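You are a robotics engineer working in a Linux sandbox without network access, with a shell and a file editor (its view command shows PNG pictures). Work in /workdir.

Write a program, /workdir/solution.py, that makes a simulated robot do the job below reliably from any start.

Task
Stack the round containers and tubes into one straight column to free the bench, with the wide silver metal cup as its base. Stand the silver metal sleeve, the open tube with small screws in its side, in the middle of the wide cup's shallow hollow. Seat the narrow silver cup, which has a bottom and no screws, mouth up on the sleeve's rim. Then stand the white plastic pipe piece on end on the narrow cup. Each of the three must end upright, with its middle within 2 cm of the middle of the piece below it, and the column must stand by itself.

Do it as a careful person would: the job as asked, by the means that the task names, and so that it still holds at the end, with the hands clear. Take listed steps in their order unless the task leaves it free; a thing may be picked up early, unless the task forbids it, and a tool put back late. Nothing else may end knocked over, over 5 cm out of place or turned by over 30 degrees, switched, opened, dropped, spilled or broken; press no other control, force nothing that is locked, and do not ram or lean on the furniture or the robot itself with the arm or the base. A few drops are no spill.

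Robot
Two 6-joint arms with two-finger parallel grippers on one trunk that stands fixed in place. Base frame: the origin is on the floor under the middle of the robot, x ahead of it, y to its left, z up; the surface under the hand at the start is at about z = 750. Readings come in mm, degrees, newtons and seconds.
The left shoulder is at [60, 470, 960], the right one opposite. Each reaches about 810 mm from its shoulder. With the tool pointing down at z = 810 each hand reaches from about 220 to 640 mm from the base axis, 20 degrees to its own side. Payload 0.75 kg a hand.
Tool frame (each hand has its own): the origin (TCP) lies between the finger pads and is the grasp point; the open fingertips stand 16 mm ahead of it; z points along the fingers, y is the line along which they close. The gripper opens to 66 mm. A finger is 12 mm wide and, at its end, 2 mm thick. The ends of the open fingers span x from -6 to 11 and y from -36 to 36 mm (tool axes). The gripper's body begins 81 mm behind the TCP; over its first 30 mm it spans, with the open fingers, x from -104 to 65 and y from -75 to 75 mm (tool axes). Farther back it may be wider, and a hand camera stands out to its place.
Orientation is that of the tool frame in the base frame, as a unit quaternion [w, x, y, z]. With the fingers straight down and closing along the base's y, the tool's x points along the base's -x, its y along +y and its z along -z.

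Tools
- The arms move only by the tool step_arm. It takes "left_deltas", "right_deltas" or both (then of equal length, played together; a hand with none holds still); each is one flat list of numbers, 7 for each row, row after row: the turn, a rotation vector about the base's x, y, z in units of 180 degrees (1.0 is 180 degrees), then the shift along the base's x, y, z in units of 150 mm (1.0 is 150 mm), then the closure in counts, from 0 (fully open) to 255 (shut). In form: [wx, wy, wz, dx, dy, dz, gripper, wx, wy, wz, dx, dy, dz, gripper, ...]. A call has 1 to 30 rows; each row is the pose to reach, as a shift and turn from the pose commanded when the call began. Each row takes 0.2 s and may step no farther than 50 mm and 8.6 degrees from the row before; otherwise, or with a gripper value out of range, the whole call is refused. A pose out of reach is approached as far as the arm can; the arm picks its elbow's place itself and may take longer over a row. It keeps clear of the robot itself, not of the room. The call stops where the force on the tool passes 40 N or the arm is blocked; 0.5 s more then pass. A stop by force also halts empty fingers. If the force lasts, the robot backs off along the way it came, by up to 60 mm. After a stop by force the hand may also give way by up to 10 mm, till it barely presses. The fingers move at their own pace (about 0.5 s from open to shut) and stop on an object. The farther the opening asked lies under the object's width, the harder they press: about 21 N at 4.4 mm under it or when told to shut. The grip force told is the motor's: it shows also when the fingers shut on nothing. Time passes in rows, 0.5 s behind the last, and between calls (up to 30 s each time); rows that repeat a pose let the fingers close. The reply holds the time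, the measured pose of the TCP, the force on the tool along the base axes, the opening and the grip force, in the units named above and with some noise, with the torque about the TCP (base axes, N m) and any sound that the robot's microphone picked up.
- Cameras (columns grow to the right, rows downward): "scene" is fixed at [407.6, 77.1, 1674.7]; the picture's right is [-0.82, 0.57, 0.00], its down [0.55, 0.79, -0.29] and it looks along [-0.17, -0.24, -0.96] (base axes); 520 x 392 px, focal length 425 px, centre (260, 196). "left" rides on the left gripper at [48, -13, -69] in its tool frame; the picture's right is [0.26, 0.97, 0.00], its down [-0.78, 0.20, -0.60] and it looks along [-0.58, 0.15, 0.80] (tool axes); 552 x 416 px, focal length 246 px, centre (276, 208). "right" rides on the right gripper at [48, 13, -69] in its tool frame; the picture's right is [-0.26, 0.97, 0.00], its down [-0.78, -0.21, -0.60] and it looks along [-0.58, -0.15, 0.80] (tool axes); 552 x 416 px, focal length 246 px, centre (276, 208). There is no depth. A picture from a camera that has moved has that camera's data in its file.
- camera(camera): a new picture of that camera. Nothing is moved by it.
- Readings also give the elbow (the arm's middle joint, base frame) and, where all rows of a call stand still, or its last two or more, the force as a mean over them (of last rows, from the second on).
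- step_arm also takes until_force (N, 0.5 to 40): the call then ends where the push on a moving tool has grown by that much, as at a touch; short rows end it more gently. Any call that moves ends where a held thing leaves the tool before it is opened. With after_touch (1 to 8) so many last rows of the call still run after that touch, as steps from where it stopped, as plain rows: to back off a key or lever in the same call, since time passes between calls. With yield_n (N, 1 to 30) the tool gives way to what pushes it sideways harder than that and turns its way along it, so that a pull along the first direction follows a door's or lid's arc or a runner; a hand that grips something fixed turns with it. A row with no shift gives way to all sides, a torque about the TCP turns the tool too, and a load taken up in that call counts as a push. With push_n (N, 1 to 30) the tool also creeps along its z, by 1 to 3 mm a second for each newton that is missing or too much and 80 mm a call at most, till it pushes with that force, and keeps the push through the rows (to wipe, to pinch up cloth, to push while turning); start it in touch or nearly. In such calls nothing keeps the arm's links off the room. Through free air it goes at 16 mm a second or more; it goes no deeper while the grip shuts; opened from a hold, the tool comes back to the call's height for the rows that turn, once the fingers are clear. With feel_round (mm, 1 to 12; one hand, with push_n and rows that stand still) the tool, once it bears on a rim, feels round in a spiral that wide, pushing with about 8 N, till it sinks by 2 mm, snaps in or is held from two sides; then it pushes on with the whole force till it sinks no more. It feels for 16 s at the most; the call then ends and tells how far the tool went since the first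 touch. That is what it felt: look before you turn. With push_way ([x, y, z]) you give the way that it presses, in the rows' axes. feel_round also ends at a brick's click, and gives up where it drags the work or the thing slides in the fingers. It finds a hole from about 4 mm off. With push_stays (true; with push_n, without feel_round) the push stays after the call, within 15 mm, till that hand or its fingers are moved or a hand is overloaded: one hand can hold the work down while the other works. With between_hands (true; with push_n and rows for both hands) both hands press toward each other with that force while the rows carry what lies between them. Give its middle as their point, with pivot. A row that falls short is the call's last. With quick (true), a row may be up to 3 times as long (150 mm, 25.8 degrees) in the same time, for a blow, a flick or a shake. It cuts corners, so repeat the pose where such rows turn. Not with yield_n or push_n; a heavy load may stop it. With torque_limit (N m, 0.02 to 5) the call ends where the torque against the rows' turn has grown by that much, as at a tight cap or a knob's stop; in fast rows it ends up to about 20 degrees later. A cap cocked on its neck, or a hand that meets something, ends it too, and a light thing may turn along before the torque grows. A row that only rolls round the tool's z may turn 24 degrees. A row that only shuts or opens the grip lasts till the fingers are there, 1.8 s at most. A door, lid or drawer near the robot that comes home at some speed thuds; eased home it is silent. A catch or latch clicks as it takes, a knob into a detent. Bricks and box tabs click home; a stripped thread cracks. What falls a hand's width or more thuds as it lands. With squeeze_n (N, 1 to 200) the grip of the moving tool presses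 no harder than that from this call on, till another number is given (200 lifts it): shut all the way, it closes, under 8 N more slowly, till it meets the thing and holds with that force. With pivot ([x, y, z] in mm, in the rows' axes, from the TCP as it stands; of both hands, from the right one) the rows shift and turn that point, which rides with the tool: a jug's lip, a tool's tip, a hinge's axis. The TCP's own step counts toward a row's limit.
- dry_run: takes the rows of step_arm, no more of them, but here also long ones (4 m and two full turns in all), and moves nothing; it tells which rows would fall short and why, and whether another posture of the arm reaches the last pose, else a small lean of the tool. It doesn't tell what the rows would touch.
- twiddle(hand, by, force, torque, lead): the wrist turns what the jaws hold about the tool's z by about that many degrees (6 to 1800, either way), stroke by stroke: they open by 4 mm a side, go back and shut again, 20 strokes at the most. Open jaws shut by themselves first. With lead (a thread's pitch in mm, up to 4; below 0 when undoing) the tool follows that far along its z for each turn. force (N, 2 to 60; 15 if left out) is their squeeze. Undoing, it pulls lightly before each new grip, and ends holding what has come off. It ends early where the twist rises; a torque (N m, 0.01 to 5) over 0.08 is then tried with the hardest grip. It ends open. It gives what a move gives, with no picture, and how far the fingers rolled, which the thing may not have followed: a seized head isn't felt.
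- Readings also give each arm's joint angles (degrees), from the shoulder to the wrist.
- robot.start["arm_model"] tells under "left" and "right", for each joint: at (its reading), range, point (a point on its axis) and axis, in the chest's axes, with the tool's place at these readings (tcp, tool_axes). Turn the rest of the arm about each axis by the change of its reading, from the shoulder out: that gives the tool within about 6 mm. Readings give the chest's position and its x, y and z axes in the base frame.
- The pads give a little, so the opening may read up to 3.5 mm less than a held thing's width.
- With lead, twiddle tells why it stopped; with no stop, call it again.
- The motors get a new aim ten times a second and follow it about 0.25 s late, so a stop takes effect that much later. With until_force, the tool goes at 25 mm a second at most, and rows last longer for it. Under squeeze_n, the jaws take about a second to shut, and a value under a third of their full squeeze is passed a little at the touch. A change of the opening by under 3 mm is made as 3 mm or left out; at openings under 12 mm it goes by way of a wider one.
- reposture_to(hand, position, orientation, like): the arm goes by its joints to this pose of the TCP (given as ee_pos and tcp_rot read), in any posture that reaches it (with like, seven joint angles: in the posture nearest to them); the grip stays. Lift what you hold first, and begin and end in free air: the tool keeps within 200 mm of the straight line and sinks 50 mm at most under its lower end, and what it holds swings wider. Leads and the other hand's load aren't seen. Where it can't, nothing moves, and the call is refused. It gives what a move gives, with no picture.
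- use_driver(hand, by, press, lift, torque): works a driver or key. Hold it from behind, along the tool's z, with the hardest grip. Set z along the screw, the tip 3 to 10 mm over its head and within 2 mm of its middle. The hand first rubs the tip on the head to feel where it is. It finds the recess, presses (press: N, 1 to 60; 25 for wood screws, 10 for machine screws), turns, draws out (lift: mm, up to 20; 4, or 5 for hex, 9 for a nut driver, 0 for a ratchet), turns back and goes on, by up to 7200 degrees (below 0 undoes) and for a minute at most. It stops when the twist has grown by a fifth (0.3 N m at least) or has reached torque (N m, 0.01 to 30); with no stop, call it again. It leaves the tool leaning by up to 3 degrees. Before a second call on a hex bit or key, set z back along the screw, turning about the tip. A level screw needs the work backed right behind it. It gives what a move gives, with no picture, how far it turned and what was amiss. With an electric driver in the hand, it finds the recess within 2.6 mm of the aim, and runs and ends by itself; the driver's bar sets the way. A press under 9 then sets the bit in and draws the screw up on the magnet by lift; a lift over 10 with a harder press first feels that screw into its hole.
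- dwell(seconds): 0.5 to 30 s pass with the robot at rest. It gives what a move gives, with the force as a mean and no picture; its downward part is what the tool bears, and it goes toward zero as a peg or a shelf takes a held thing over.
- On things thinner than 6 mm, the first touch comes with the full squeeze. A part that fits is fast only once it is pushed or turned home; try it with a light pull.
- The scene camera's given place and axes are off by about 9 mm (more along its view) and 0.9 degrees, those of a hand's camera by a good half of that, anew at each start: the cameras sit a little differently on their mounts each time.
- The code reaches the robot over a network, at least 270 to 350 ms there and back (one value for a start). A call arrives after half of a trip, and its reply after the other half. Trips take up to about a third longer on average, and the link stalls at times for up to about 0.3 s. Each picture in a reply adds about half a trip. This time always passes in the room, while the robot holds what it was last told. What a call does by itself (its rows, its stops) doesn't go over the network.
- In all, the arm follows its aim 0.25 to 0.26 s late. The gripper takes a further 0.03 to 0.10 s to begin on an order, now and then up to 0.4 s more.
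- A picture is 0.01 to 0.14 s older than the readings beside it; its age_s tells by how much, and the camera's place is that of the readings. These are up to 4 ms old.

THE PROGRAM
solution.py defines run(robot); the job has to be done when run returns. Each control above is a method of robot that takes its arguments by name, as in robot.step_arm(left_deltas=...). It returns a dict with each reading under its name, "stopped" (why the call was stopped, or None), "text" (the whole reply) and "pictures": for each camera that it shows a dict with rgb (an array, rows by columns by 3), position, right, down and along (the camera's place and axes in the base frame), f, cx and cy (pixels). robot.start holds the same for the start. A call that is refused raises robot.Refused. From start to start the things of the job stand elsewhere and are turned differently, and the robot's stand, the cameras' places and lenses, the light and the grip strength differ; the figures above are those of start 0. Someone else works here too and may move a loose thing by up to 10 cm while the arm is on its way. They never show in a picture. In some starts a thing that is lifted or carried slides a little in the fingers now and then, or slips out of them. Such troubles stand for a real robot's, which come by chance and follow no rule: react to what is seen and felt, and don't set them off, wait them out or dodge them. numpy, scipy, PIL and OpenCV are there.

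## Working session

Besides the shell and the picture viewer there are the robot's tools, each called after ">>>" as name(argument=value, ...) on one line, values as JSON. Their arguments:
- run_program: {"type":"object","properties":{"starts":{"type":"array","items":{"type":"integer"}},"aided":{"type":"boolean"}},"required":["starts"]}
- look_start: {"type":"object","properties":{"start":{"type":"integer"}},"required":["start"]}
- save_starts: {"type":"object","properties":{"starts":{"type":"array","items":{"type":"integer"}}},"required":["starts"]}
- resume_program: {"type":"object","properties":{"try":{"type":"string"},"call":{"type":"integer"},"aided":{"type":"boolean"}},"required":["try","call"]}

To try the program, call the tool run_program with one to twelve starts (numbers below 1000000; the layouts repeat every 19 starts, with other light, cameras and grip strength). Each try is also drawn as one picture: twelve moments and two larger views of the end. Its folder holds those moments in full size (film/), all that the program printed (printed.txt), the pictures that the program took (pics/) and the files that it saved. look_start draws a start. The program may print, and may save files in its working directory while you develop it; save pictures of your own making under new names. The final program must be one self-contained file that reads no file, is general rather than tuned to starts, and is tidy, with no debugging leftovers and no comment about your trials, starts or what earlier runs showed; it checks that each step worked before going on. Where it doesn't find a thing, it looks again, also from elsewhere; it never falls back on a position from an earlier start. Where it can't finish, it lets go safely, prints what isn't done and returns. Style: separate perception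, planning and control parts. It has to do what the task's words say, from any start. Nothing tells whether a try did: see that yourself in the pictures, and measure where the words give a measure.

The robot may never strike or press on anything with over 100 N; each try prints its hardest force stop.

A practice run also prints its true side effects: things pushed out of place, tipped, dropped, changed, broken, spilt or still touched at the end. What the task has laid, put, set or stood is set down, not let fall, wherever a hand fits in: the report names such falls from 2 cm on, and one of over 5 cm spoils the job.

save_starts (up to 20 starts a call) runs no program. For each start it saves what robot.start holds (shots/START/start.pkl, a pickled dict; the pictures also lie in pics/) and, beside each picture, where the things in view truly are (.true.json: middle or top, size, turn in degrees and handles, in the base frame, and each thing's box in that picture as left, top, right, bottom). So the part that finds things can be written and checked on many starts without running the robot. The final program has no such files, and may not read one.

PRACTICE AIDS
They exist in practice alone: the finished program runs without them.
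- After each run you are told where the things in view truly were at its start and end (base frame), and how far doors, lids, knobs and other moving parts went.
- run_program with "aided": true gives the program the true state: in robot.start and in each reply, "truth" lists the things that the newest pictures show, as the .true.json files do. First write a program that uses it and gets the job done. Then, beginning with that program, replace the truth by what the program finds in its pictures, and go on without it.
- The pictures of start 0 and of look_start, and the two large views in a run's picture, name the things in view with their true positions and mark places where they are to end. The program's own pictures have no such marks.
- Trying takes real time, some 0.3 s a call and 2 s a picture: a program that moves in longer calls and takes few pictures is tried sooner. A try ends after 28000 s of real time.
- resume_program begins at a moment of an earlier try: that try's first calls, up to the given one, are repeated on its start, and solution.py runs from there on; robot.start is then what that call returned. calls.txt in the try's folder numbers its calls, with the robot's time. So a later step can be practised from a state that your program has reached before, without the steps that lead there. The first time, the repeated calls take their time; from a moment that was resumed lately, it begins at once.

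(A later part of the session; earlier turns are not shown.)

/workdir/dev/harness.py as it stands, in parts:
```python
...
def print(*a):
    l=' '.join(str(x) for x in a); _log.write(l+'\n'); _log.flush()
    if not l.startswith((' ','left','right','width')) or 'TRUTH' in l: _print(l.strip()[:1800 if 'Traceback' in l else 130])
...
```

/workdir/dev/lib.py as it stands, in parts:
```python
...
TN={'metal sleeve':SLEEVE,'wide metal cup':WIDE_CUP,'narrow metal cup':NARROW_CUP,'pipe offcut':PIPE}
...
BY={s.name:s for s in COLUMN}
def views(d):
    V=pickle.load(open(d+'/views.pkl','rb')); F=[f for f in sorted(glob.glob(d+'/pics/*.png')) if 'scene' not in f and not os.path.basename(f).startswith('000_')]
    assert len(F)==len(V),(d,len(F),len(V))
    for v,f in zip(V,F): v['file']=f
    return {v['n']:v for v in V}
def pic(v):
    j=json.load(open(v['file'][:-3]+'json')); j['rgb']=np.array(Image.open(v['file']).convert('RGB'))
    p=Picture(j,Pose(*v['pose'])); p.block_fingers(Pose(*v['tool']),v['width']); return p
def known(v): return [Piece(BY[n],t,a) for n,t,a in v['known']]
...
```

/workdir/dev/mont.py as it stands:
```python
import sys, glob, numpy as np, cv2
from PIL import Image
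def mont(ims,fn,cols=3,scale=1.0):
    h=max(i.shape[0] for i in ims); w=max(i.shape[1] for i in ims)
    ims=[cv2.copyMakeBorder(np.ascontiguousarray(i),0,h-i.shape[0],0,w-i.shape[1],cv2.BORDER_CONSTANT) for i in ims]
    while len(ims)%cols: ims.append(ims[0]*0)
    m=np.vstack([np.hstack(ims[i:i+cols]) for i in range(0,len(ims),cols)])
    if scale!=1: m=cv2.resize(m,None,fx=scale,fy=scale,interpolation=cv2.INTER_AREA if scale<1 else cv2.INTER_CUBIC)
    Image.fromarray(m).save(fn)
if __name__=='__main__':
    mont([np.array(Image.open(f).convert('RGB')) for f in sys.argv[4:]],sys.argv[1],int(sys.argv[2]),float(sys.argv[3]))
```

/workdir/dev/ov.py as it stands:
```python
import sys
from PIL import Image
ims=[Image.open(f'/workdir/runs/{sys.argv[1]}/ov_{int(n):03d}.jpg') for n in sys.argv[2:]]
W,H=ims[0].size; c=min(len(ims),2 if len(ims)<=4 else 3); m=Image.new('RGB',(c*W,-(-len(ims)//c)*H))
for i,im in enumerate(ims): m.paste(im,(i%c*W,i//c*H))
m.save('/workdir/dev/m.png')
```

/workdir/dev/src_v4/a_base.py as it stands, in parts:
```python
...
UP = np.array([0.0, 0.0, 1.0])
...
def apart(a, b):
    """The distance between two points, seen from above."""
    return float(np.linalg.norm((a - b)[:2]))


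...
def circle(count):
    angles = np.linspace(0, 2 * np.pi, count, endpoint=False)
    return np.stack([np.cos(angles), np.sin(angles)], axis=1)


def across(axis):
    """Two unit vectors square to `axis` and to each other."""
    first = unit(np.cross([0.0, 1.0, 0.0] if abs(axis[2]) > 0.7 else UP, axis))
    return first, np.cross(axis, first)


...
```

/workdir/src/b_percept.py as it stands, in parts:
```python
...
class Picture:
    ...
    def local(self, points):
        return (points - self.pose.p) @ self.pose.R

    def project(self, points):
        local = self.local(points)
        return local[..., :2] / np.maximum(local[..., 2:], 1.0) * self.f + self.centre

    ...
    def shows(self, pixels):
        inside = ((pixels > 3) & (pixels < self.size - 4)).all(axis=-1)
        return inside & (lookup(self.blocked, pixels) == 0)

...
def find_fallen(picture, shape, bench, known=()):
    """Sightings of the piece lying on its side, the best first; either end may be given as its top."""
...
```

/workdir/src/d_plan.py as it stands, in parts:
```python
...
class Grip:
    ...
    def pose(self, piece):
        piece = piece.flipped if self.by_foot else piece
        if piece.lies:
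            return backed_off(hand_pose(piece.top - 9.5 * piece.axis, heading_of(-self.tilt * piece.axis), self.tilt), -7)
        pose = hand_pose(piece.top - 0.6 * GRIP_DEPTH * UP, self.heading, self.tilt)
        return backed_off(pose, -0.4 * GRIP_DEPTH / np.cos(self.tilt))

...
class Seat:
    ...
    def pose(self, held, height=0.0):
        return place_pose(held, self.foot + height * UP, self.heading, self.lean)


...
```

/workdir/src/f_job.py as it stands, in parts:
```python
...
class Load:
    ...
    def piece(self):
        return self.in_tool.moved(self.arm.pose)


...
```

>>> run_program(starts=[0,3,4,5,7,10], aided=true)

```text
start 0: the program ran to its end; ended at 271 s after 148 calls; force stops 0; side effects: none; picture: runs/023_start0/film.png
truly, at the start (base frame, mm): metal sleeve middle [354.0, -311.0, 781.0], turned -118.0 degrees; wide metal cup middle [314.0, -79.0, 783.0], turned -104.0 degrees; narrow metal cup middle [372.0, 149.0, 776.0], turned -161.0 degrees; pipe offcut middle [434.0, -2.0, 787.0], turned -21.0 degrees; rough brush middle [596.0, -369.0, 911.0], turned 60.0 degrees; rough brush middle [594.0, -370.0, 865.0], turned 10.0 degrees; rear set screw middle [385.0, -328.0, 790.0], turned to 0.0 degrees (shut 0.0, open 360.0); trimmed brush middle [586.0, -184.0, 869.0], turned 21.0 degrees; trimmed brush middle [585.0, -185.0, 835.0], turned -16.0 degrees; rough brush middle [592.0, -371.0, 819.0], turned -40.0 degrees; trimmed brush middle [586.0, -187.0, 801.0], turned -53.0 degrees; rough brush middle [589.0, -372.0, 773.0], turned -90.0 degrees; trimmed brush middle [585.0, -188.0, 767.0], turned -90.0 degrees; dark fibre wad middle [785.0, -455.0, 1001.0]; rough brush middle [768.0, -542.0, 1013.0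], turned -70.0 degrees; fibre wad middle [663.0, -519.0, 779.0]
truly, at the end (base frame, mm): metal sleeve middle [313.0, -81.0, 817.0], turned -85.0 degrees; wide metal cup middle [314.0, -79.0, 783.0], turned -104.0 degrees; narrow metal cup middle [313.0, -80.0, 874.0], turned 109.0 degrees; pipe offcut middle [313.0, -80.0, 891.0], turned -22.0 degrees; rough brush middle [596.0, -369.0, 911.0], turned 60.0 degrees; rough brush middle [594.0, -370.0, 865.0], turned 10.0 degrees; rough brush middle [592.0, -371.0, 819.0], turned -40.0 degrees; rough brush middle [589.0, -372.0, 773.0], turned -90.0 degrees; trimmed brush middle [586.0, -184.0, 869.0], turned 21.0 degrees
truly, parts that move: rear set screw turns from 0 (shut) to 360 (open) degrees: 0 at the start, 0 to 0 on the way, 0 at the end; front set screw turns from 0 (shut) to 360 (open) degrees: 0 at the start, 0 to 0 on the way, 0 at the end
Looking again: X tipped the narrow cup.
The sleeve stands 2 mm from the middle of the wide cup.
The narrow cup stands 1 mm from the middle of the sleeve.
The pipe piece stands 1 mm from the middle of the narrow cup.
calls 148 clock 271.0 cpu 35

start 3: the program ran to its end; ended at 303 s after 161 calls; force stops 0; side effects: none; picture: runs/023_start3/film.png
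truly, at the start (base frame, mm): metal sleeve middle [306.0, -192.0, 781.0], turned 38.0 degrees; wide metal cup middle [422.0, -20.0, 783.0], turned -119.0 degrees; narrow metal cup middle [394.0, 213.0, 776.0], turned 177.0 degrees; pipe offcut middle [385.0, 116.0, 787.0], turned -57.0 degrees; rear set screw middle [284.0, -164.0, 790.0], turned to 0.0 degrees (shut 0.0, open 360.0); trimmed brush middle [586.0, -134.0, 869.0], turned 21.0 degrees; trimmed brush middle [585.0, -135.0, 835.0], turned -16.0 degrees; trimmed brush middle [586.0, -137.0, 801.0], turned -53.0 degrees; rough brush middle [596.0, -319.0, 911.0], turned 60.0 degrees; rough brush middle [594.0, -320.0, 865.0], turned 10.0 degrees; trimmed brush middle [585.0, -138.0, 767.0], turned -90.0 degrees; rough brush middle [592.0, -321.0, 819.0], turned -40.0 degrees; clamp screw middle [722.0, -287.0, 1052.0], turned to 180.0 degrees (shut 0.0, open 180.0); rough brush middle [589.0, -322.0, 773.0], turned -90.0 degrees
truly, at the end (base frame, mm): metal sleeve middle [423.0, -21.0, 817.0], turned 95.0 degrees; wide metal cup middle [422.0, -20.0, 783.0], turned -119.0 degrees; narrow metal cup middle [423.0, -23.0, 874.0], turned -151.0 degrees; pipe offcut middle [423.0, -23.0, 891.0], turned -67.0 degrees; rough brush middle [596.0, -319.0, 911.0], turned 60.0 degrees; rough brush middle [594.0, -320.0, 865.0], turned 10.0 degrees; cardboard sheet middle [520.0, 473.0, 752.0], turned -90.0 degrees; rough brush middle [592.0, -321.0, 819.0], turned -40.0 degrees
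truly, parts that move: rear set screw turns from 0 (shut) to 360 (open) degrees: 0 at the start, 0 to 0 on the way, 0 at the end; clamp screw turns from 0 (shut) to 180 (open) degrees: 180 at the start, 180 to 180 on the way, 180 at the end; front set screw turns from 0 (shut) to 360 (open) degrees: 0 at the start, 0 to 0 on the way, 0 at the end; tare key slides from 0 (shut) to 2 (open) mm: -0 at the start, -0 to -0 on the way, -0 at the end
[12] TRUTH moved metal sleeve [306.0, -192.0, 781.0] [331.0, -238.0, 781.0] tilt 0
Looking again: the sleeve is not where it was.
Looking again: X tipped the pipe piece.
The sleeve stands 2 mm from the middle of the wide cup.
The narrow cup stands 1 mm from the middle of the sleeve.
The pipe piece stands 1 mm from the middle of the narrow cup.
calls 161 clock 303.2 cpu 34

start 4: the program ran to its end; ended at 438 s after 222 calls; force stops 0; side effects: none; picture: runs/023_start4/film.png
truly, at the start (base frame, mm): metal sleeve middle [360.0, -265.0, 781.0], turned 113.0 degrees; wide metal cup middle [289.0, -33.0, 783.0], turned -48.0 degrees; narrow metal cup middle [375.0, 169.0, 776.0], turned -85.0 degrees; pipe offcut middle [413.0, 46.0, 787.0], turned -136.0 degrees; trimmed brush middle [586.0, -134.0, 869.0], turned 21.0 degrees; trimmed brush middle [585.0, -135.0, 835.0], turned -16.0 degrees; rough brush middle [596.0, -319.0, 911.0], turned 60.0 degrees; trimmed brush middle [586.0, -137.0, 801.0], turned -53.0 degrees; rough brush middle [594.0, -320.0, 865.0], turned 10.0 degrees; trimmed brush middle [585.0, -138.0, 767.0], turned -90.0 degrees
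truly, at the end (base frame, mm): metal sleeve middle [289.0, -32.0, 817.0], turned 144.0 degrees; wide metal cup middle [289.0, -33.0, 783.0], turned -48.0 degrees; narrow metal cup middle [290.0, -34.0, 874.0], turned -109.0 degrees; pipe offcut middle [290.0, -35.0, 891.0], turned 121.0 degrees; rough brush middle [596.0, -319.0, 911.0], turned 60.0 degrees; rough brush middle [594.0, -320.0, 865.0], turned 10.0 degrees; cardboard sheet middle [520.0, 473.0, 752.0], turned -90.0 degrees; rough brush middle [592.0, -321.0, 819.0], turned -40.0 degrees
truly, parts that move: front set screw turns from 0 (shut) to 360 (open) degrees: 0 at the start, 0 to 0 on the way, 0 at the end; rear set screw turns from 0 (shut) to 360 (open) degrees: 0 at the start, 0 to 0 on the way, 0 at the end; clamp screw turns from 0 (shut) to 180 (open) degrees: 180 at the start, 180 to 180 on the way, 180 at the end
[9] TRUTH moved metal sleeve [360.0, -265.0, 781.0] [283.0, -272.0, 781.0] tilt 0
Looking again: the sleeve is not where it was.
Looking again: X tipped the pipe piece.
The sleeve stands 2 mm from the middle of the wide cup.
The narrow cup stands 1 mm from the middle of the sleeve.
The pipe piece stands 3 mm from the middle of the narrow cup.
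calls 222 clock 437.6 cpu 62

start 5: the program ran to its end; ended at 260 s after 143 calls; force stops 0; side effects: none; picture: runs/023_start5/film.png
truly, at the start (base frame, mm): metal sleeve middle [425.0, -223.0, 781.0], turned -88.0 degrees; wide metal cup middle [327.0, -122.0, 783.0], turned -85.0 degrees; narrow metal cup middle [432.0, 34.0, 776.0], turned -87.0 degrees; pipe offcut middle [447.0, -56.0, 787.0], turned 56.0 degrees; front set screw middle [390.0, -224.0, 790.0], turned to 0.0 degrees (shut 0.0, open 360.0); trimmed brush middle [586.0, -234.0, 869.0], turned 21.0 degrees; trimmed brush middle [585.0, -235.0, 835.0], turned -16.0 degrees; rough brush middle [596.0, -419.0, 911.0], turned 60.0 degrees; trimmed brush middle [586.0, -237.0, 801.0], turned -53.0 degrees; rough brush middle [594.0, -420.0, 865.0], turned 10.0 degrees; trimmed brush middle [585.0, -238.0, 767.0], turned -90.0 degrees; rough brush middle [592.0, -421.0, 819.0], turned -40.0 degrees; rough brush middle [589.0, -422.0, 773.0], turned -90.0 degrees; packing strip middle [699.0, -171.0, 758.0], turned -90.0 degrees
truly, at the end (base frame, mm): metal sleeve middle [326.0, -123.0, 817.0], turned -60.0 degrees; wide metal cup middle [327.0, -122.0, 783.0], turned -85.0 degrees; narrow metal cup middle [326.0, -124.0, 874.0], turned -61.0 degrees; pipe offcut middle [326.0, -123.0, 891.0], turned 76.0 degrees; front set screw middle [295.0, -140.0, 826.0], turned to 0.0 degrees (shut 0.0, open 360.0); rough brush middle [596.0, -419.0, 911.0], turned 60.0 degrees; rear set screw middle [356.0, -105.0, 826.0], turned to 0.0 degrees (shut 0.0, open 360.0); rough brush middle [594.0, -420.0, 865.0], turned 10.0 degrees; cardboard sheet middle [520.0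, 373.0, 752.0], turned -90.0 degrees; rough brush middle [592.0, -421.0, 819.0], turned -40.0 degrees; trimmed brush middle [586.0, -234.0, 869.0], turned 21.0 degrees; trimmed brush middle [585.0, -235.0, 835.0], turned -16.0 degrees; rough brush middle [589.0, -422.0, 773.0], turned -90.0 degrees
truly, parts that move: front set screw turns from 0 (shut) to 360 (open) degrees: 0 at the start, 0 to 0 on the way, 0 at the end; rear set screw turns from 0 (shut) to 360 (open) degrees: 0 at the start, 0 to 0 on the way, 0 at the end
[64] TRUTH moved pipe offcut [447.0, -56.0, 787.0] [448.0, -66.0, 787.0] tilt 0
Looking again: X tipped the narrow cup.
The sleeve stands 2 mm from the middle of the wide cup.
The narrow cup stands 1 mm from the middle of the sleeve.
The pipe piece stands 1 mm from the middle of the narrow cup.
calls 143 clock 259.6 cpu 29

start 7: the program ran to its end; ended at 1257 s after 460 calls; force stops 0; side effects: sleeve tipped; sleeve is still touched; picture: runs/023_start7/film.png
truly, at the start (base frame, mm): metal sleeve middle [369.0, -231.0, 781.0], turned 166.0 degrees; wide metal cup middle [336.0, -51.0, 783.0], turned 100.0 degrees; narrow metal cup middle [437.0, 130.0, 776.0], turned 22.0 degrees; pipe offcut middle [311.0, 160.0, 787.0], turned -27.0 degrees; trimmed brush middle [586.0, -134.0, 869.0], turned 21.0 degrees; trimmed brush middle [585.0, -135.0, 835.0], turned -16.0 degrees; rough brush middle [596.0, -319.0, 911.0], turned 60.0 degrees; trimmed brush middle [586.0, -137.0, 801.0], turned -53.0 degrees; rough brush middle [594.0, -320.0, 865.0], turned 10.0 degrees; trimmed brush middle [585.0, -138.0, 767.0], turned -90.0 degrees; rough brush middle [592.0, -321.0, 819.0], turned -40.0 degrees;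 rough brush middle [589.0, -322.0, 773.0], turned -90.0 degrees
truly, at the end (base frame, mm): metal sleeve middle [201.0, -234.0, 774.0], turned 0.0 degrees; wide metal cup middle [336.0, -51.0, 783.0], turned 100.0 degrees; narrow metal cup middle [437.0, 130.0, 776.0], turned 22.0 degrees; pipe offcut middle [311.0, 160.0, 787.0], turned -27.0 degrees; rough brush middle [596.0, -319.0, 911.0], turned 60.0 degrees; rough brush middle [594.0, -320.0, 865.0], turned 10.0 degrees; cardboard sheet middle [520.0, 473.0, 752.0], turned -90.0 degrees; rough brush middle [592.0, -321.0, 819.0], turned -40.0 degrees
truly, parts that move: front set screw turns from 0 (shut) to 360 (open) degrees: 0 at the start, 0 to 0 on the way, 0 at the end; rear set screw turns from 0 (shut) to 360 (open) degrees: 0 at the start, 0 to 0 on the way, 0 at the end; clamp screw turns from 0 (shut) to 180 (open) degrees: 180 at the start, 180 to 180 on the way, 180 at the end; tare key slides from 0 (shut) to 2 (open) mm: -0 at the start, -0 to -0 on the way, -0 at the end
Looking again: X tipped the sleeve.
Looking again: the sleeve is not where it was.
Looking again: the sleeve is not where it was.
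Looking again: the sleeve is not where it was.
Looking again: the sleeve is not where it was.
Looking again: the sleeve is not where it was.
Looking again: the sleeve is not where it was.
Looking again: the sleeve is not where it was.
Looking again: the sleeve is not where it was.
Looking again: the sleeve is not where it was.
Looking again: the sleeve is not where it was.
Looking again: the sleeve is not where it was.
Looking again: the sleeve is not where it was.
Looking again: the sleeve is not where it was.
Looking again: the sleeve is not where it was.
Looking again: the sleeve is not where it was.
Looking again: the sleeve is not where it was.
Looking again: the sleeve is not where it was.
Looking again: the sleeve is not where it was.
Looking again: the sleeve is not where it was.
Looking again: the sleeve is not where it was.
Looking again: the sleeve is not where it was.
Looking again: the sleeve is not where it was.
Looking again: the sleeve is not where it was.
Looking again: the sleeve is not where it was.
Looking again: the sleeve is not where it was.
Looking again: the sleeve is not where it was.
Looking again: the sleeve is not where it was.
Looking again: the sleeve is not where it was.
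Looking again: the sleeve is not where it was.
Not done: the sleeve does not stand in the middle of the wide cup.
Not done: the narrow cup does not stand in the middle of the sleeve.
Not done: the pipe piece does not stand in the middle of the narrow cup.
calls 460 clock 1257.2 cpu 504

start 10: the program ran to its end; ended at 316 s after 167 calls; force stops 0; side effects: none; picture: runs/023_start10/film.png
truly, at the start (base frame, mm): metal sleeve middle [347.0, -286.0, 781.0], turned 118.0 degrees; wide metal cup middle [454.0, 35.0, 783.0], turned 165.0 degrees; narrow metal cup middle [300.0, 138.0, 776.0], turned 82.0 degrees; pipe offcut middle [341.0, -39.0, 787.0], turned -70.0 degrees; rear set screw middle [316.0, -303.0, 790.0], turned to 0.0 degrees (shut 0.0, open 360.0); trimmed brush middle [586.0, -184.0, 869.0], turned 21.0 degrees; rough brush middle [596.0, -369.0, 911.0], turned 60.0 degrees; trimmed brush middle [585.0, -185.0, 835.0], turned -16.0 degrees; rough brush middle [594.0, -370.0, 865.0], turned 10.0 degrees; trimmed brush middle [586.0, -187.0, 801.0], turned -53.0 degrees; rough brush middle [592.0, -371.0, 819.0], turned -40.0 degrees; trimmed brush middle [585.0, -188.0, 767.0], turned -90.0 degrees; rough brush middle [589.0, -372.0, 773.0], turned -90.0 degrees
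truly, at the end (base frame, mm): metal sleeve middle [454.0, 36.0, 817.0], turned 168.0 degrees; wide metal cup middle [454.0, 35.0, 783.0], turned 166.0 degrees; narrow metal cup middle [455.0, 35.0, 874.0], turned 131.0 degrees; pipe offcut middle [455.0, 34.0, 891.0], turned -66.0 degrees; rough brush middle [596.0, -369.0, 911.0], turned 60.0 degrees; rough brush middle [594.0, -370.0, 865.0], turned 10.0 degrees; cardboard sheet middle [520.0, 423.0, 752.0], turned -90.0 degrees; rough brush middle [592.0, -371.0, 819.0], turned -40.0 degrees; trimmed brush middle [586.0, -184.0, 869.0], turned 21.0 degrees; rough brush middle [589.0, -372.0, 773.0], turned -90.0 degrees
truly, parts that move: rear set screw turns from 0 (shut) to 360 (open) degrees: 0 at the start, 0 to 0 on the way, 0 at the end; front set screw turns from 0 (shut) to 360 (open) degrees: 0 at the start, 0 to 0 on the way, 0 at the end
Looking again: X tipped the narrow cup.
[160] TRUTH moved narrow metal cup [452.0, 38.0, 874.0] [455.0, 35.0, 874.0] tilt 0
The sleeve stands 0 mm from the middle of the wide cup.
The narrow cup stands 1 mm from the middle of the sleeve.
The pipe piece stands 1 mm from the middle of the narrow cup.
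calls 167 clock 315.8 cpu 34
```

```bash
cd /workdir && grep -vE "settle|m0.00 b0.[0-4]" runs/023_start7/log.txt | awk '/X tipped/{f=1} f' | head -32 | cut -c1-170; for s in 0 3 4 5 10; do grep -E "seat|^width" runs/023_start$s/log.txt | cut -c1-70 | tr '\n' '|'; echo; done; grep -B12 -A3 "TRUTH moved pipe" runs/023_start5/log.txt | cut -c1-170
```

```text
Looking again: X tipped the sleeve.
   [33] find_fallen sleeve d=334 [ 188.02 -191.74  775.3 ] [-0.13 -0.99 -0.  ] m0.02 b0.30 seen0.42 ('off', array([-8.99, 73.  ,  1.43]))
   [33] find_fallen sleeve d=485 [251.42  71.93 774.15] [-0.02 -1.    0.  ] m0.01 b0.26 seen1.00 ('off', array([ 51.01, 336.92,   0.11]))
   [33] find_fallen sleeve d=467 [254.24  47.91 775.82] [-0.01 -1.   -0.01] m0.02 b0.26 seen1.00 ('off', array([ 53.57, 312.9 ,   2.07]))
   [33] find_fallen sleeve d=450 [253.33  28.06 780.7 ] [-0.01 -1.   -0.  ] m0.04 b0.25 seen1.00 ('off', array([ 52.7 , 293.06,   6.82]))
   [33] find_fallen sleeve d=478 [254.2   62.56 775.51] [-0.02 -1.   -0.01] m0.01 b0.21 seen1.00 ('off', array([ 53.67, 327.55,   1.74]))
   [33] find_fallen sleeve d=481 [254.46  64.87 773.21] [ 0.1  -0.99  0.02] m0.01 b0.20 seen1.00 ('off', array([ 50.41, 329.72,  -1.4 ]))
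   [33] find_fallen sleeve d=491 [253.91  79.52 773.84] [ 0.17 -0.99  0.01] m0.02 b0.14 seen1.00 ('off', array([ 47.6 , 344.06,  -0.6 ]))
   [33] find_fallen sleeve d=496 [253.04  86.95 774.52] [ 0.33 -0.94  0.  ] m0.01 b0.11 seen0.90 ('off', array([ 41.8 , 350.21,   0.43]))
   [36] find_fallen sleeve d=390 [ 253.42 -113.32  775.94] [-0.03 -1.   -0.03] m0.01 b0.19 seen1.00 ('off', array([ 53.26, 151.65,   3.03]))
   [36] find_fallen sleeve d=397 [ 253.85 -103.24  773.98] [-0.03 -1.    0.01] m0.01 b0.19 seen1.00 ('off', array([ 53.7 , 161.74,  -0.48]))
   [36] find_fallen sleeve d=385 [ 332.23 -154.53  777.08] [ 0.01 -1.   -0.01] m0.02 b0.05 seen1.00 ('off', array([130.85, 110.46,   3.26]))
   [39] find_fallen sleeve d=332 [ 166.76 -423.57  776.42] [0.01 1.   0.01] m0.02 b0.38 seen0.53 ('off', array([ -34.7 , -220.57,    2.21]))
   [39] find_fallen sleeve d=335 [ 164.71 -436.99  775.61] [-0.14  0.99 -0.01] m0.14 b0.17 seen0.44 ('off', array([ -31.99, -233.69,    1.93]))
   [39] find_fallen sleeve d=326 [ 165.49 -390.2   776.25] [-0.13  0.99  0.02] m0.05 b0.15 seen0.64 ('off', array([ -31.35, -186.91,    1.61]))
   [39] find_fallen sleeve d=336 [ 165.01 -440.88  776.13] [-0.34  0.94  0.02] m0.17 b0.12 seen0.43 ('off', array([ -25.52, -236.04,    1.4 ]))
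   [39] find_fallen sleeve d=329 [ 166.14 -408.19  776.34] [-0.34  0.94  0.03] m0.01 b0.11 seen0.57 ('off', array([ -24.42, -203.36,    1.3 ]))
   [41] identify narrow cup d=476 [447.9  122.52 801.6 ] [0. 0. 1.] m0.98 b0.55 seen0.65 ('off', array([10.79, -7.56, -0.4 ]))
   [41] identify wide cup d=329 [345.08 -56.07 814.26] [ 0.   -0.01  1.  ] m0.73 b0.54 seen1.00 ('off', array([ 9.04, -4.85, -1.74]))
      absorb narrow cup True [-0.68 -3.19  1.43] [-0.19  0.23] chi2 0.5 -> [448.55 125.98 800.13]
      absorb wide cup True [-0.45 -1.07  0.44] [0.46 0.09] chi2 1.4 -> [345.19 -53.55 813.93]
   [42] find_fallen sleeve d=484 [291.15 188.11 778.02] [ 1.   -0.01  0.04] m0.00 b0.50 seen0.00 ('off', array([ 59.17, 422.43,   2.8 ]))
   [42] find_fallen sleeve d=423 [197.61 108.04 775.87] [-0.01 -1.   -0.01] m0.01 b0.26 seen1.00 ('off', array([ -3.08, 373.03,   2.3 ]))
   [42] find_fallen sleeve d=462 [257.59 161.86 776.71] [-0.01 -1.   -0.02] m0.01 b0.24 seen1.00 ('off', array([ 57.05, 426.85,   3.25]))
   [42] find_fallen sleeve d=448 [257.56 141.89 776.46] [-0.01 -1.    0.  ] m0.02 b0.24 seen1.00 ('off', array([ 56.83, 406.88,   2.38]))
   [42] find_fallen sleeve d=394 [196.87  62.82 777.5 ] [-0.01 -1.    0.01] m0.01 b0.23 seen0.86 ('off', array([ -3.74, 327.81,   3.3 ]))
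   [44] identify pipe piece d=480 [320.74 156.12 826.97] [-0.   -0.01  1.  ] m0.70 b0.76 seen1.00 ('off', array([ 9.9 , -3.58,  2.47]))
   [44] identify narrow cup d=538 [445.99 124.51 804.44] [-0.  0.  1.] m0.94 b0.57 seen1.00 ('off', array([ 9.04, -5.6 ,  2.44]))
   [44] identify wide cup d=393 [348.91 -51.09 807.83] [0.01 0.02 1.  ] m0.68 b0.55 seen1.00 ('off', array([12.53, -0.78, -8.16]))
      absorb pipe piece True [-1.9  -2.04  4.04] [ 0.46 -0.25] chi2 1.8 -> [322.32 157.81 822.88]
      absorb narrow cup True [-2.26 -2.67  2.87] [-0.33 -0.05] chi2 1.0 -> [447.89 125.91 799.94]
      absorb wide cup True [ 3.62  1.84 -7.62] [-1.31  0.77] chi2 17.3 -> [344.99 -53.34 813.81]
width 55.2 held [ 0.83 -0.   -4.11] [-0.17  0.   -0.99]|width 60.7 held [-1.41  0.   -5.25] [-0.34  0.   -0.94]|width 61.0 held [-1.03 -0.   -5.52] [-0.42  0.   -0.91]|width 48.5 held [-2.29 -0.   -5.13] [-0.5  -0.   -0.86]|
width 55.2 held [-0.02  0.   -6.06] [-0.25 -0.   -0.97]|width 60.8 held [-1.66 -0.   -3.62] [-0.5  -0.   -0.87]|width 47.9 held [-2.83  0.   -3.88] [-0.58 -0.   -0.82]|width 47.9 held [-1.46  0.   -3.73] [-0.5  -0.   -0.87]|
width 55.4 held [ 0.43 -0.   -5.99] [-0.17  0.   -0.99]|   seat [ 276.73 -271.44  749.32] 32.49532213717524 0.0|width 55.4 held [ 0.78 -0.   -5.53] [-0.17 -0.   -0.99]|width 61.0 held [ 1.26  0.   -6.15] [-0.26  0.   -0.97]|width 48.7 held [-1.29 -0.   -5.77] [-0.34  0.   -0.94]|width 48.7 held [-3.91 -0.    3.19] [-0.8  0.  -0.6]|   seat [259.89 111.92 748.94] -100.82827697926594 0.0|width 48.7 held [ 1.   -0.   -5.32] [-0.26  0.   -0.97]|
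width 54.2 held [ 2.07  0.   -4.13] [-0.26  0.   -0.96]|width 61.3 held [-4.28 -0.   -4.55] [-0.57 -0.   -0.82]|width 60.5 held [ 1.41  0.   -4.66] [-0.17  0.   -0.98]|width 48.7 held [ 0.86  0.   -5.25] [-0.17  0.   -0.99]|
width 54.3 held [-3.82  0.   -4.47] [-0.58 -0.   -0.82]|width 60.7 held [-5.37  0.   -6.5 ] [-0.57 -0.   -0.82]|width 60.8 held [-0.85 -0.   -4.38] [-0.34 -0.   -0.94]|width 48.8 held [-2.68  0.   -4.17] [-0.42  0.   -0.91]|
   [52] settle l err [ 0.76 -0.22 -0.28] lead [-1.  1. -1. -1. -1.  1.]
   [53] fit narrow cup d=122 slack 4.0 top [435.52  34.46 799.17] shift [-0.03  0.93 -0.6 ] axis [ 0.18 -0.12 57.3 ] m0.93 b0.65 seen1.00
      absorb narrow cup True [-0.03  0.92 -0.6 ] [0.11 0.18] chi2 3.0 -> [434.66  34.39 799.97]
   [54] settle l err [-1.51 -0.48 -0.46] lead [-1.  1. -1. -1. -1.  1.]
   [55] settle l err [ 0.67 -0.37  0.43] lead [-1.    0.95 -1.    1.   -1.   -1.  ]
   [56] fit narrow cup d=102 slack 4.0 top [434.73  34.27 800.48] shift [ 0.06 -0.11  0.51] axis [ 0.13  0.14 57.3 ] m0.93 b0.64 seen1.00
      absorb narrow cup True [ 0.06 -0.11  0.51] [-0.14  0.13] chi2 0.9 -> [434.99  34.1  799.98]
   [56] settle l err [-0.32  0.31  1.29] lead [-1.    0.95 -1.    1.   -1.   -1.  ]
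   [58] settle l err [-0.73  0.07 -0.04] lead [-1.  1. -1. -1. -1.  1.]
   [59] fit narrow cup d=76 slack 4.0 top [434.9   34.15 799.79] shift [-0.09  0.05 -0.19] axis [ 0.12  0.14 57.3 ] m0.80 b0.60 seen0.93
      absorb narrow cup True [-0.09  0.05 -0.19] [-0.14  0.12] chi2 0.3 -> [435.02  34.14 800.02]
width 61.3 held [-4.28 -0.   -4.55] [-0.57 -0.   -0.82]
   [64] TRUTH moved pipe offcut [447.0, -56.0, 787.0] [448.0, -66.0, 787.0] tilt 0
Looking again: X tipped the narrow cup.
   [68] identify narrow cup d=311 [373.   -15.7  800.44] [-0.01  0.    1.  ] m0.81 b0.38 seen1.00 ('off', array([ 1.22, -2.73, -1.56]))
   [69] identify narrow cup d=860 [359.7  -16.77 765.57] [0.06 0.02 1.  ] m0.61 b0.76 seen1.00 ('off', array([-13.9 ,  -4.2 , -36.37]))
```

View /workdir/runs/023_start7/film.png

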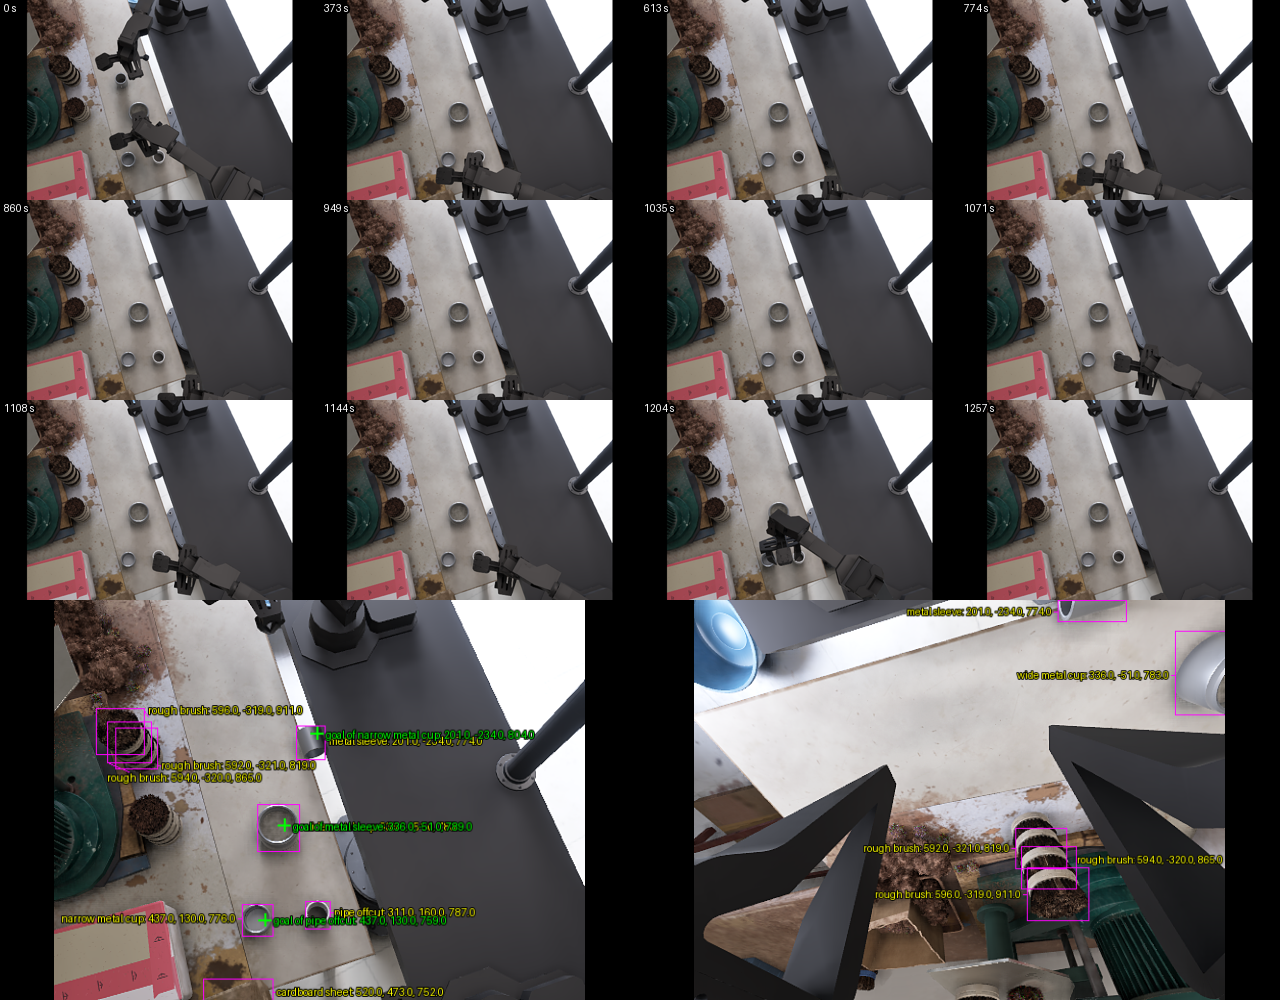

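```bash
cd /workdir && grep -E "find_fallen.*b0.[5-9]|fit sleeve|identify sleeve" runs/023_start7/log.txt | awk -F'[][]' '$2>30' | head -12 | cut -c1-170; python dev/ov.py 023_start7 33 39 $(grep -E "find_fallen.*b0.[6-9]" runs/023_start7/log.txt | head -1 | awk -F'[][]' '{print $2-1}')
```

```text
   [42] find_fallen sleeve d=484 [291.15 188.11 778.02] [ 1.   -0.01  0.04] m0.00 b0.50 seen0.00 ('off', array([ 59.17, 422.43,   2.8 ]))
   [55] find_fallen sleeve d=460 [ 205.34 -253.08  783.5 ] [-0.01 -1.    0.03] m0.00 b0.53 seen0.00 ('off', array([ 4.63, 11.91,  8.57]))
   [58] find_fallen sleeve d=439 [345.42 296.79 773.04] [-1.    0.08  0.02] m0.28 b0.53 seen0.71 ('off', array([175.3 , 528.18,  -1.51]))
   [64] find_fallen sleeve d=328 [283.99 332.27 777.21] [-0.08  1.    0.02] m0.00 b0.63 seen0.00 ('off', array([ 85.42, 535.37,   2.57]))
   [64] find_fallen sleeve d=320 [282.98 272.53 776.13] [ 0.   -1.   -0.05] m0.00 b0.57 seen0.00 ('off', array([ 81.87, 537.49,   3.68]))
   [64] find_fallen sleeve d=331 [291.39 332.33 776.08] [0.07 1.   0.03] m0.00 b0.57 seen0.00 ('off', array([ 88.08, 535.43,   1.17]))
   [64] find_fallen sleeve d=316 [244.32 301.21 776.1 ] [-1.    0.   -0.04] m0.00 b0.51 seen0.00 ('off', array([ 74.3 , 535.14,   3.23]))
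   [66] fit sleeve d=224 slack 4.0 top [280.98 332.59 775.32] shift [-3.51  1.41 -1.42] axis [-4.79 57.09  0.62] m0.19 b0.04 seen1.00
   [66] fit sleeve d=223 slack 12.0 top [281.54 333.71 775.98] shift [-2.94  2.53 -0.76] axis [-5.1  57.06  1.09] m0.18 b0.05 seen1.00
   [73] find_fallen sleeve d=375 [356.74 347.81 778.6 ] [0.03 1.   0.01] m0.00 b0.53 seen0.00 ('off', array([154.91, 550.82,   4.43]))
   [76] find_fallen sleeve d=368 [296.1  306.61 775.74] [ 0.18 -0.98  0.01] m0.04 b0.73 seen1.00 ('off', array([ 89.51, 571.1 ,   1.45]))
   [76] find_fallen sleeve d=440 [393.39 386.4  776.63] [-0.16  0.99  0.01] m0.00 b0.68 seen0.00 ('off', array([197.47, 589.82,   2.46]))Traceback (most recent call last):
  File "/workdir/dev/ov.py", line 3, in <module>
    ims=[Image.open(f'/workdir/runs/{sys.argv[1]}/ov_{int(n):03d}.jpg') for n in sys.argv[2:]]
         ~~~~~~~~~~^^^^^^^^^^^^^^^^^^^^^^^^^^^^^^^^^^^^^^^^^^^^^^^^^^^^
    fp = builtins.open(filename, "rb")
FileNotFoundError: [Errno 2] No such file or directory: '/workdir/runs/023_start7/ov_033.jpg'
```

```bash
cd /workdir && python dev/ov.py 023_start7 32 38 63 75
```

```text
(no output)
```

View /workdir/dev/m.png

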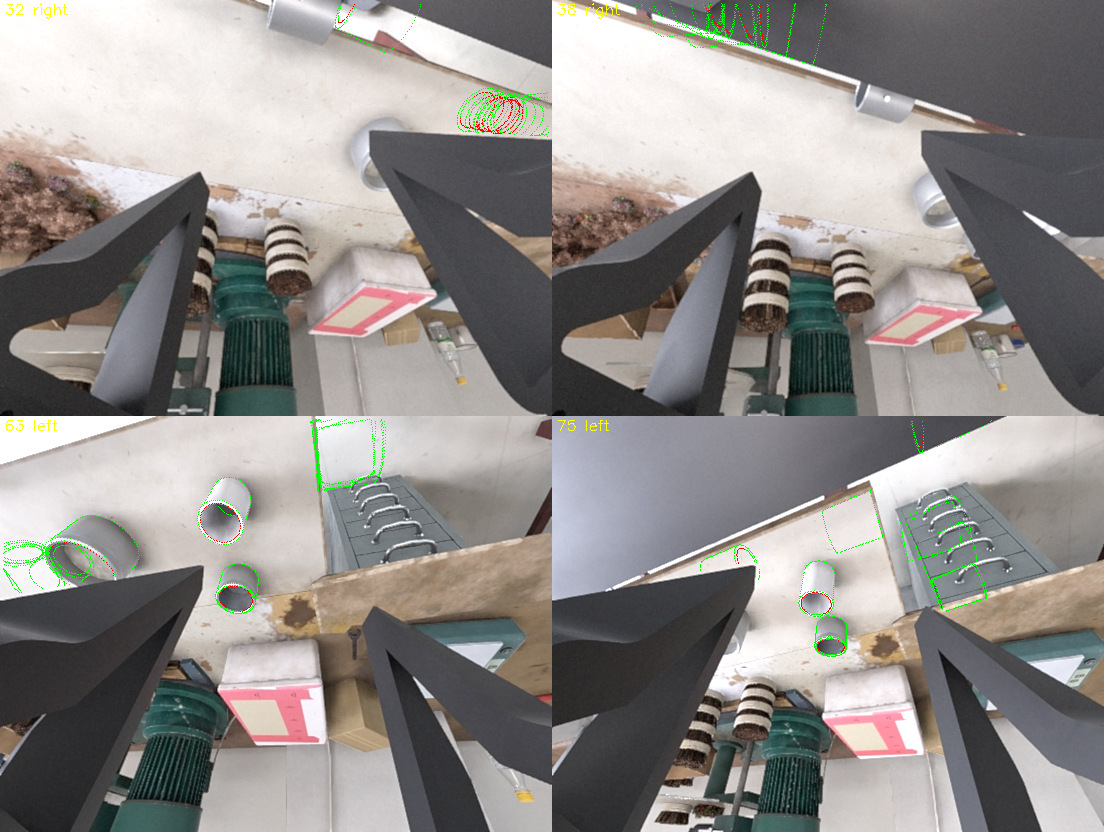

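```bash
cd /workdir && export OMP_NUM_THREADS=1 OPENBLAS_NUM_THREADS=1 && cat > dev/t_fall.py <<'EOF'
# search pictures with or without a lying piece
exec(open('/workdir/dev/lib.py').read())
import re,time,collections
part=int(sys.argv[1]); C=collections.Counter(); t0=time.time(); jobs=[]
for d in sorted(glob.glob('/workdir/runs/0*')):
    if os.path.basename(d)[:3]<'019' or not os.path.exists(d+'/log.txt'): continue
    log=open(d+'/log.txt').read(); M=dict(re.findall(r'\[(\d+)\] find_fallen (sleeve|narrow cup|pipe piece)',log))
    if not M: continue
    V=views(d); ns=[(max(k for k in V if k<=int(n)),BY[s]) for n,s in M.items()]
    ns=ns[:7]+ns[7::6][:5]
    jobs+=[(d,V[n],s) for n,s in ns]
for d,v,sh in jobs[part::2]:
    p=pic(v); t=[t for t in v['truth'] if TN.get(t['name']) is sh and t['tilt']>60]
    S=find_fallen(p,sh,v['bench'],[k for k in known(v) if k.shape is not sh]); tag=f"{d[-12:]} {v['n']} {sh.name}"
    good=[s for s in S if t and apart(s.piece.middle,np.array(t[0]['centre']))<25]; bad=[s for s in S if not any(s is g for g in good)]
    c=np.array(t[0]['centre'],float) if t else None
    vis=t and p.local(c)[2]<420 and p.shows(p.project(c+35*circle(8)@across(UP))).mean()>.8
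    if vis:
        ok=bool(good and good[0].body>.6 and S[0] is good[0]); C['visible',ok]+=1
        if not ok: print('MISS',tag,c,'%.0f'%np.linalg.norm(c-p.pose.p),['%.2f'%s.body for s in good[:1]],['%.2f'%s.body for s in bad[:1]])
    if bad and bad[0].body>.55: print('FALSE',tag,bad[0].piece.middle,'%.2f'%bad[0].body); C['false']+=1
    C['n']+=1
print(C,'%.1f s each'%((time.time()-t0)/C['n']))
EOF
(python dev/t_fall.py 0 > /tmp/s0.txt &  python dev/t_fall.py 1 > /tmp/s1.txt; wait); cat /tmp/s0.txt /tmp/s1.txt
```

```text
MISS s/020_start8 28 sleeve [320.  -4. 778.] 349 ['0.34'] ['0.49']
FALSE s/020_start8 53 sleeve [306.12 277.98 777.12] 0.55
FALSE s/023_start4 146 pipe piece [406.97 309.5  771.41] 0.60
FALSE s/023_start7 120 sleeve [383.24 332.35 775.49] 0.62
FALSE s/023_start7 180 sleeve [360.83 299.23 777.3 ] 0.68
Counter({'n': 20, ('visible', True): 5, 'false': 4, ('visible', False): 1}) 1.8 s each
FALSE s/020_start1 162 sleeve [ 444.66 -134.95  775.32] 0.57
FALSE s/023_start0 67 narrow cup [303.24  57.77 781.26] 0.57
MISS s/023_start7 38 sleeve [ 201. -234.  774.] 355 [] ['0.44']
FALSE s/023_start7 150 sleeve [366.47 299.58 777.45] 0.73
Counter({'n': 19, ('visible', True): 4, 'false': 3, ('visible', False): 1}) 1.7 s each
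```

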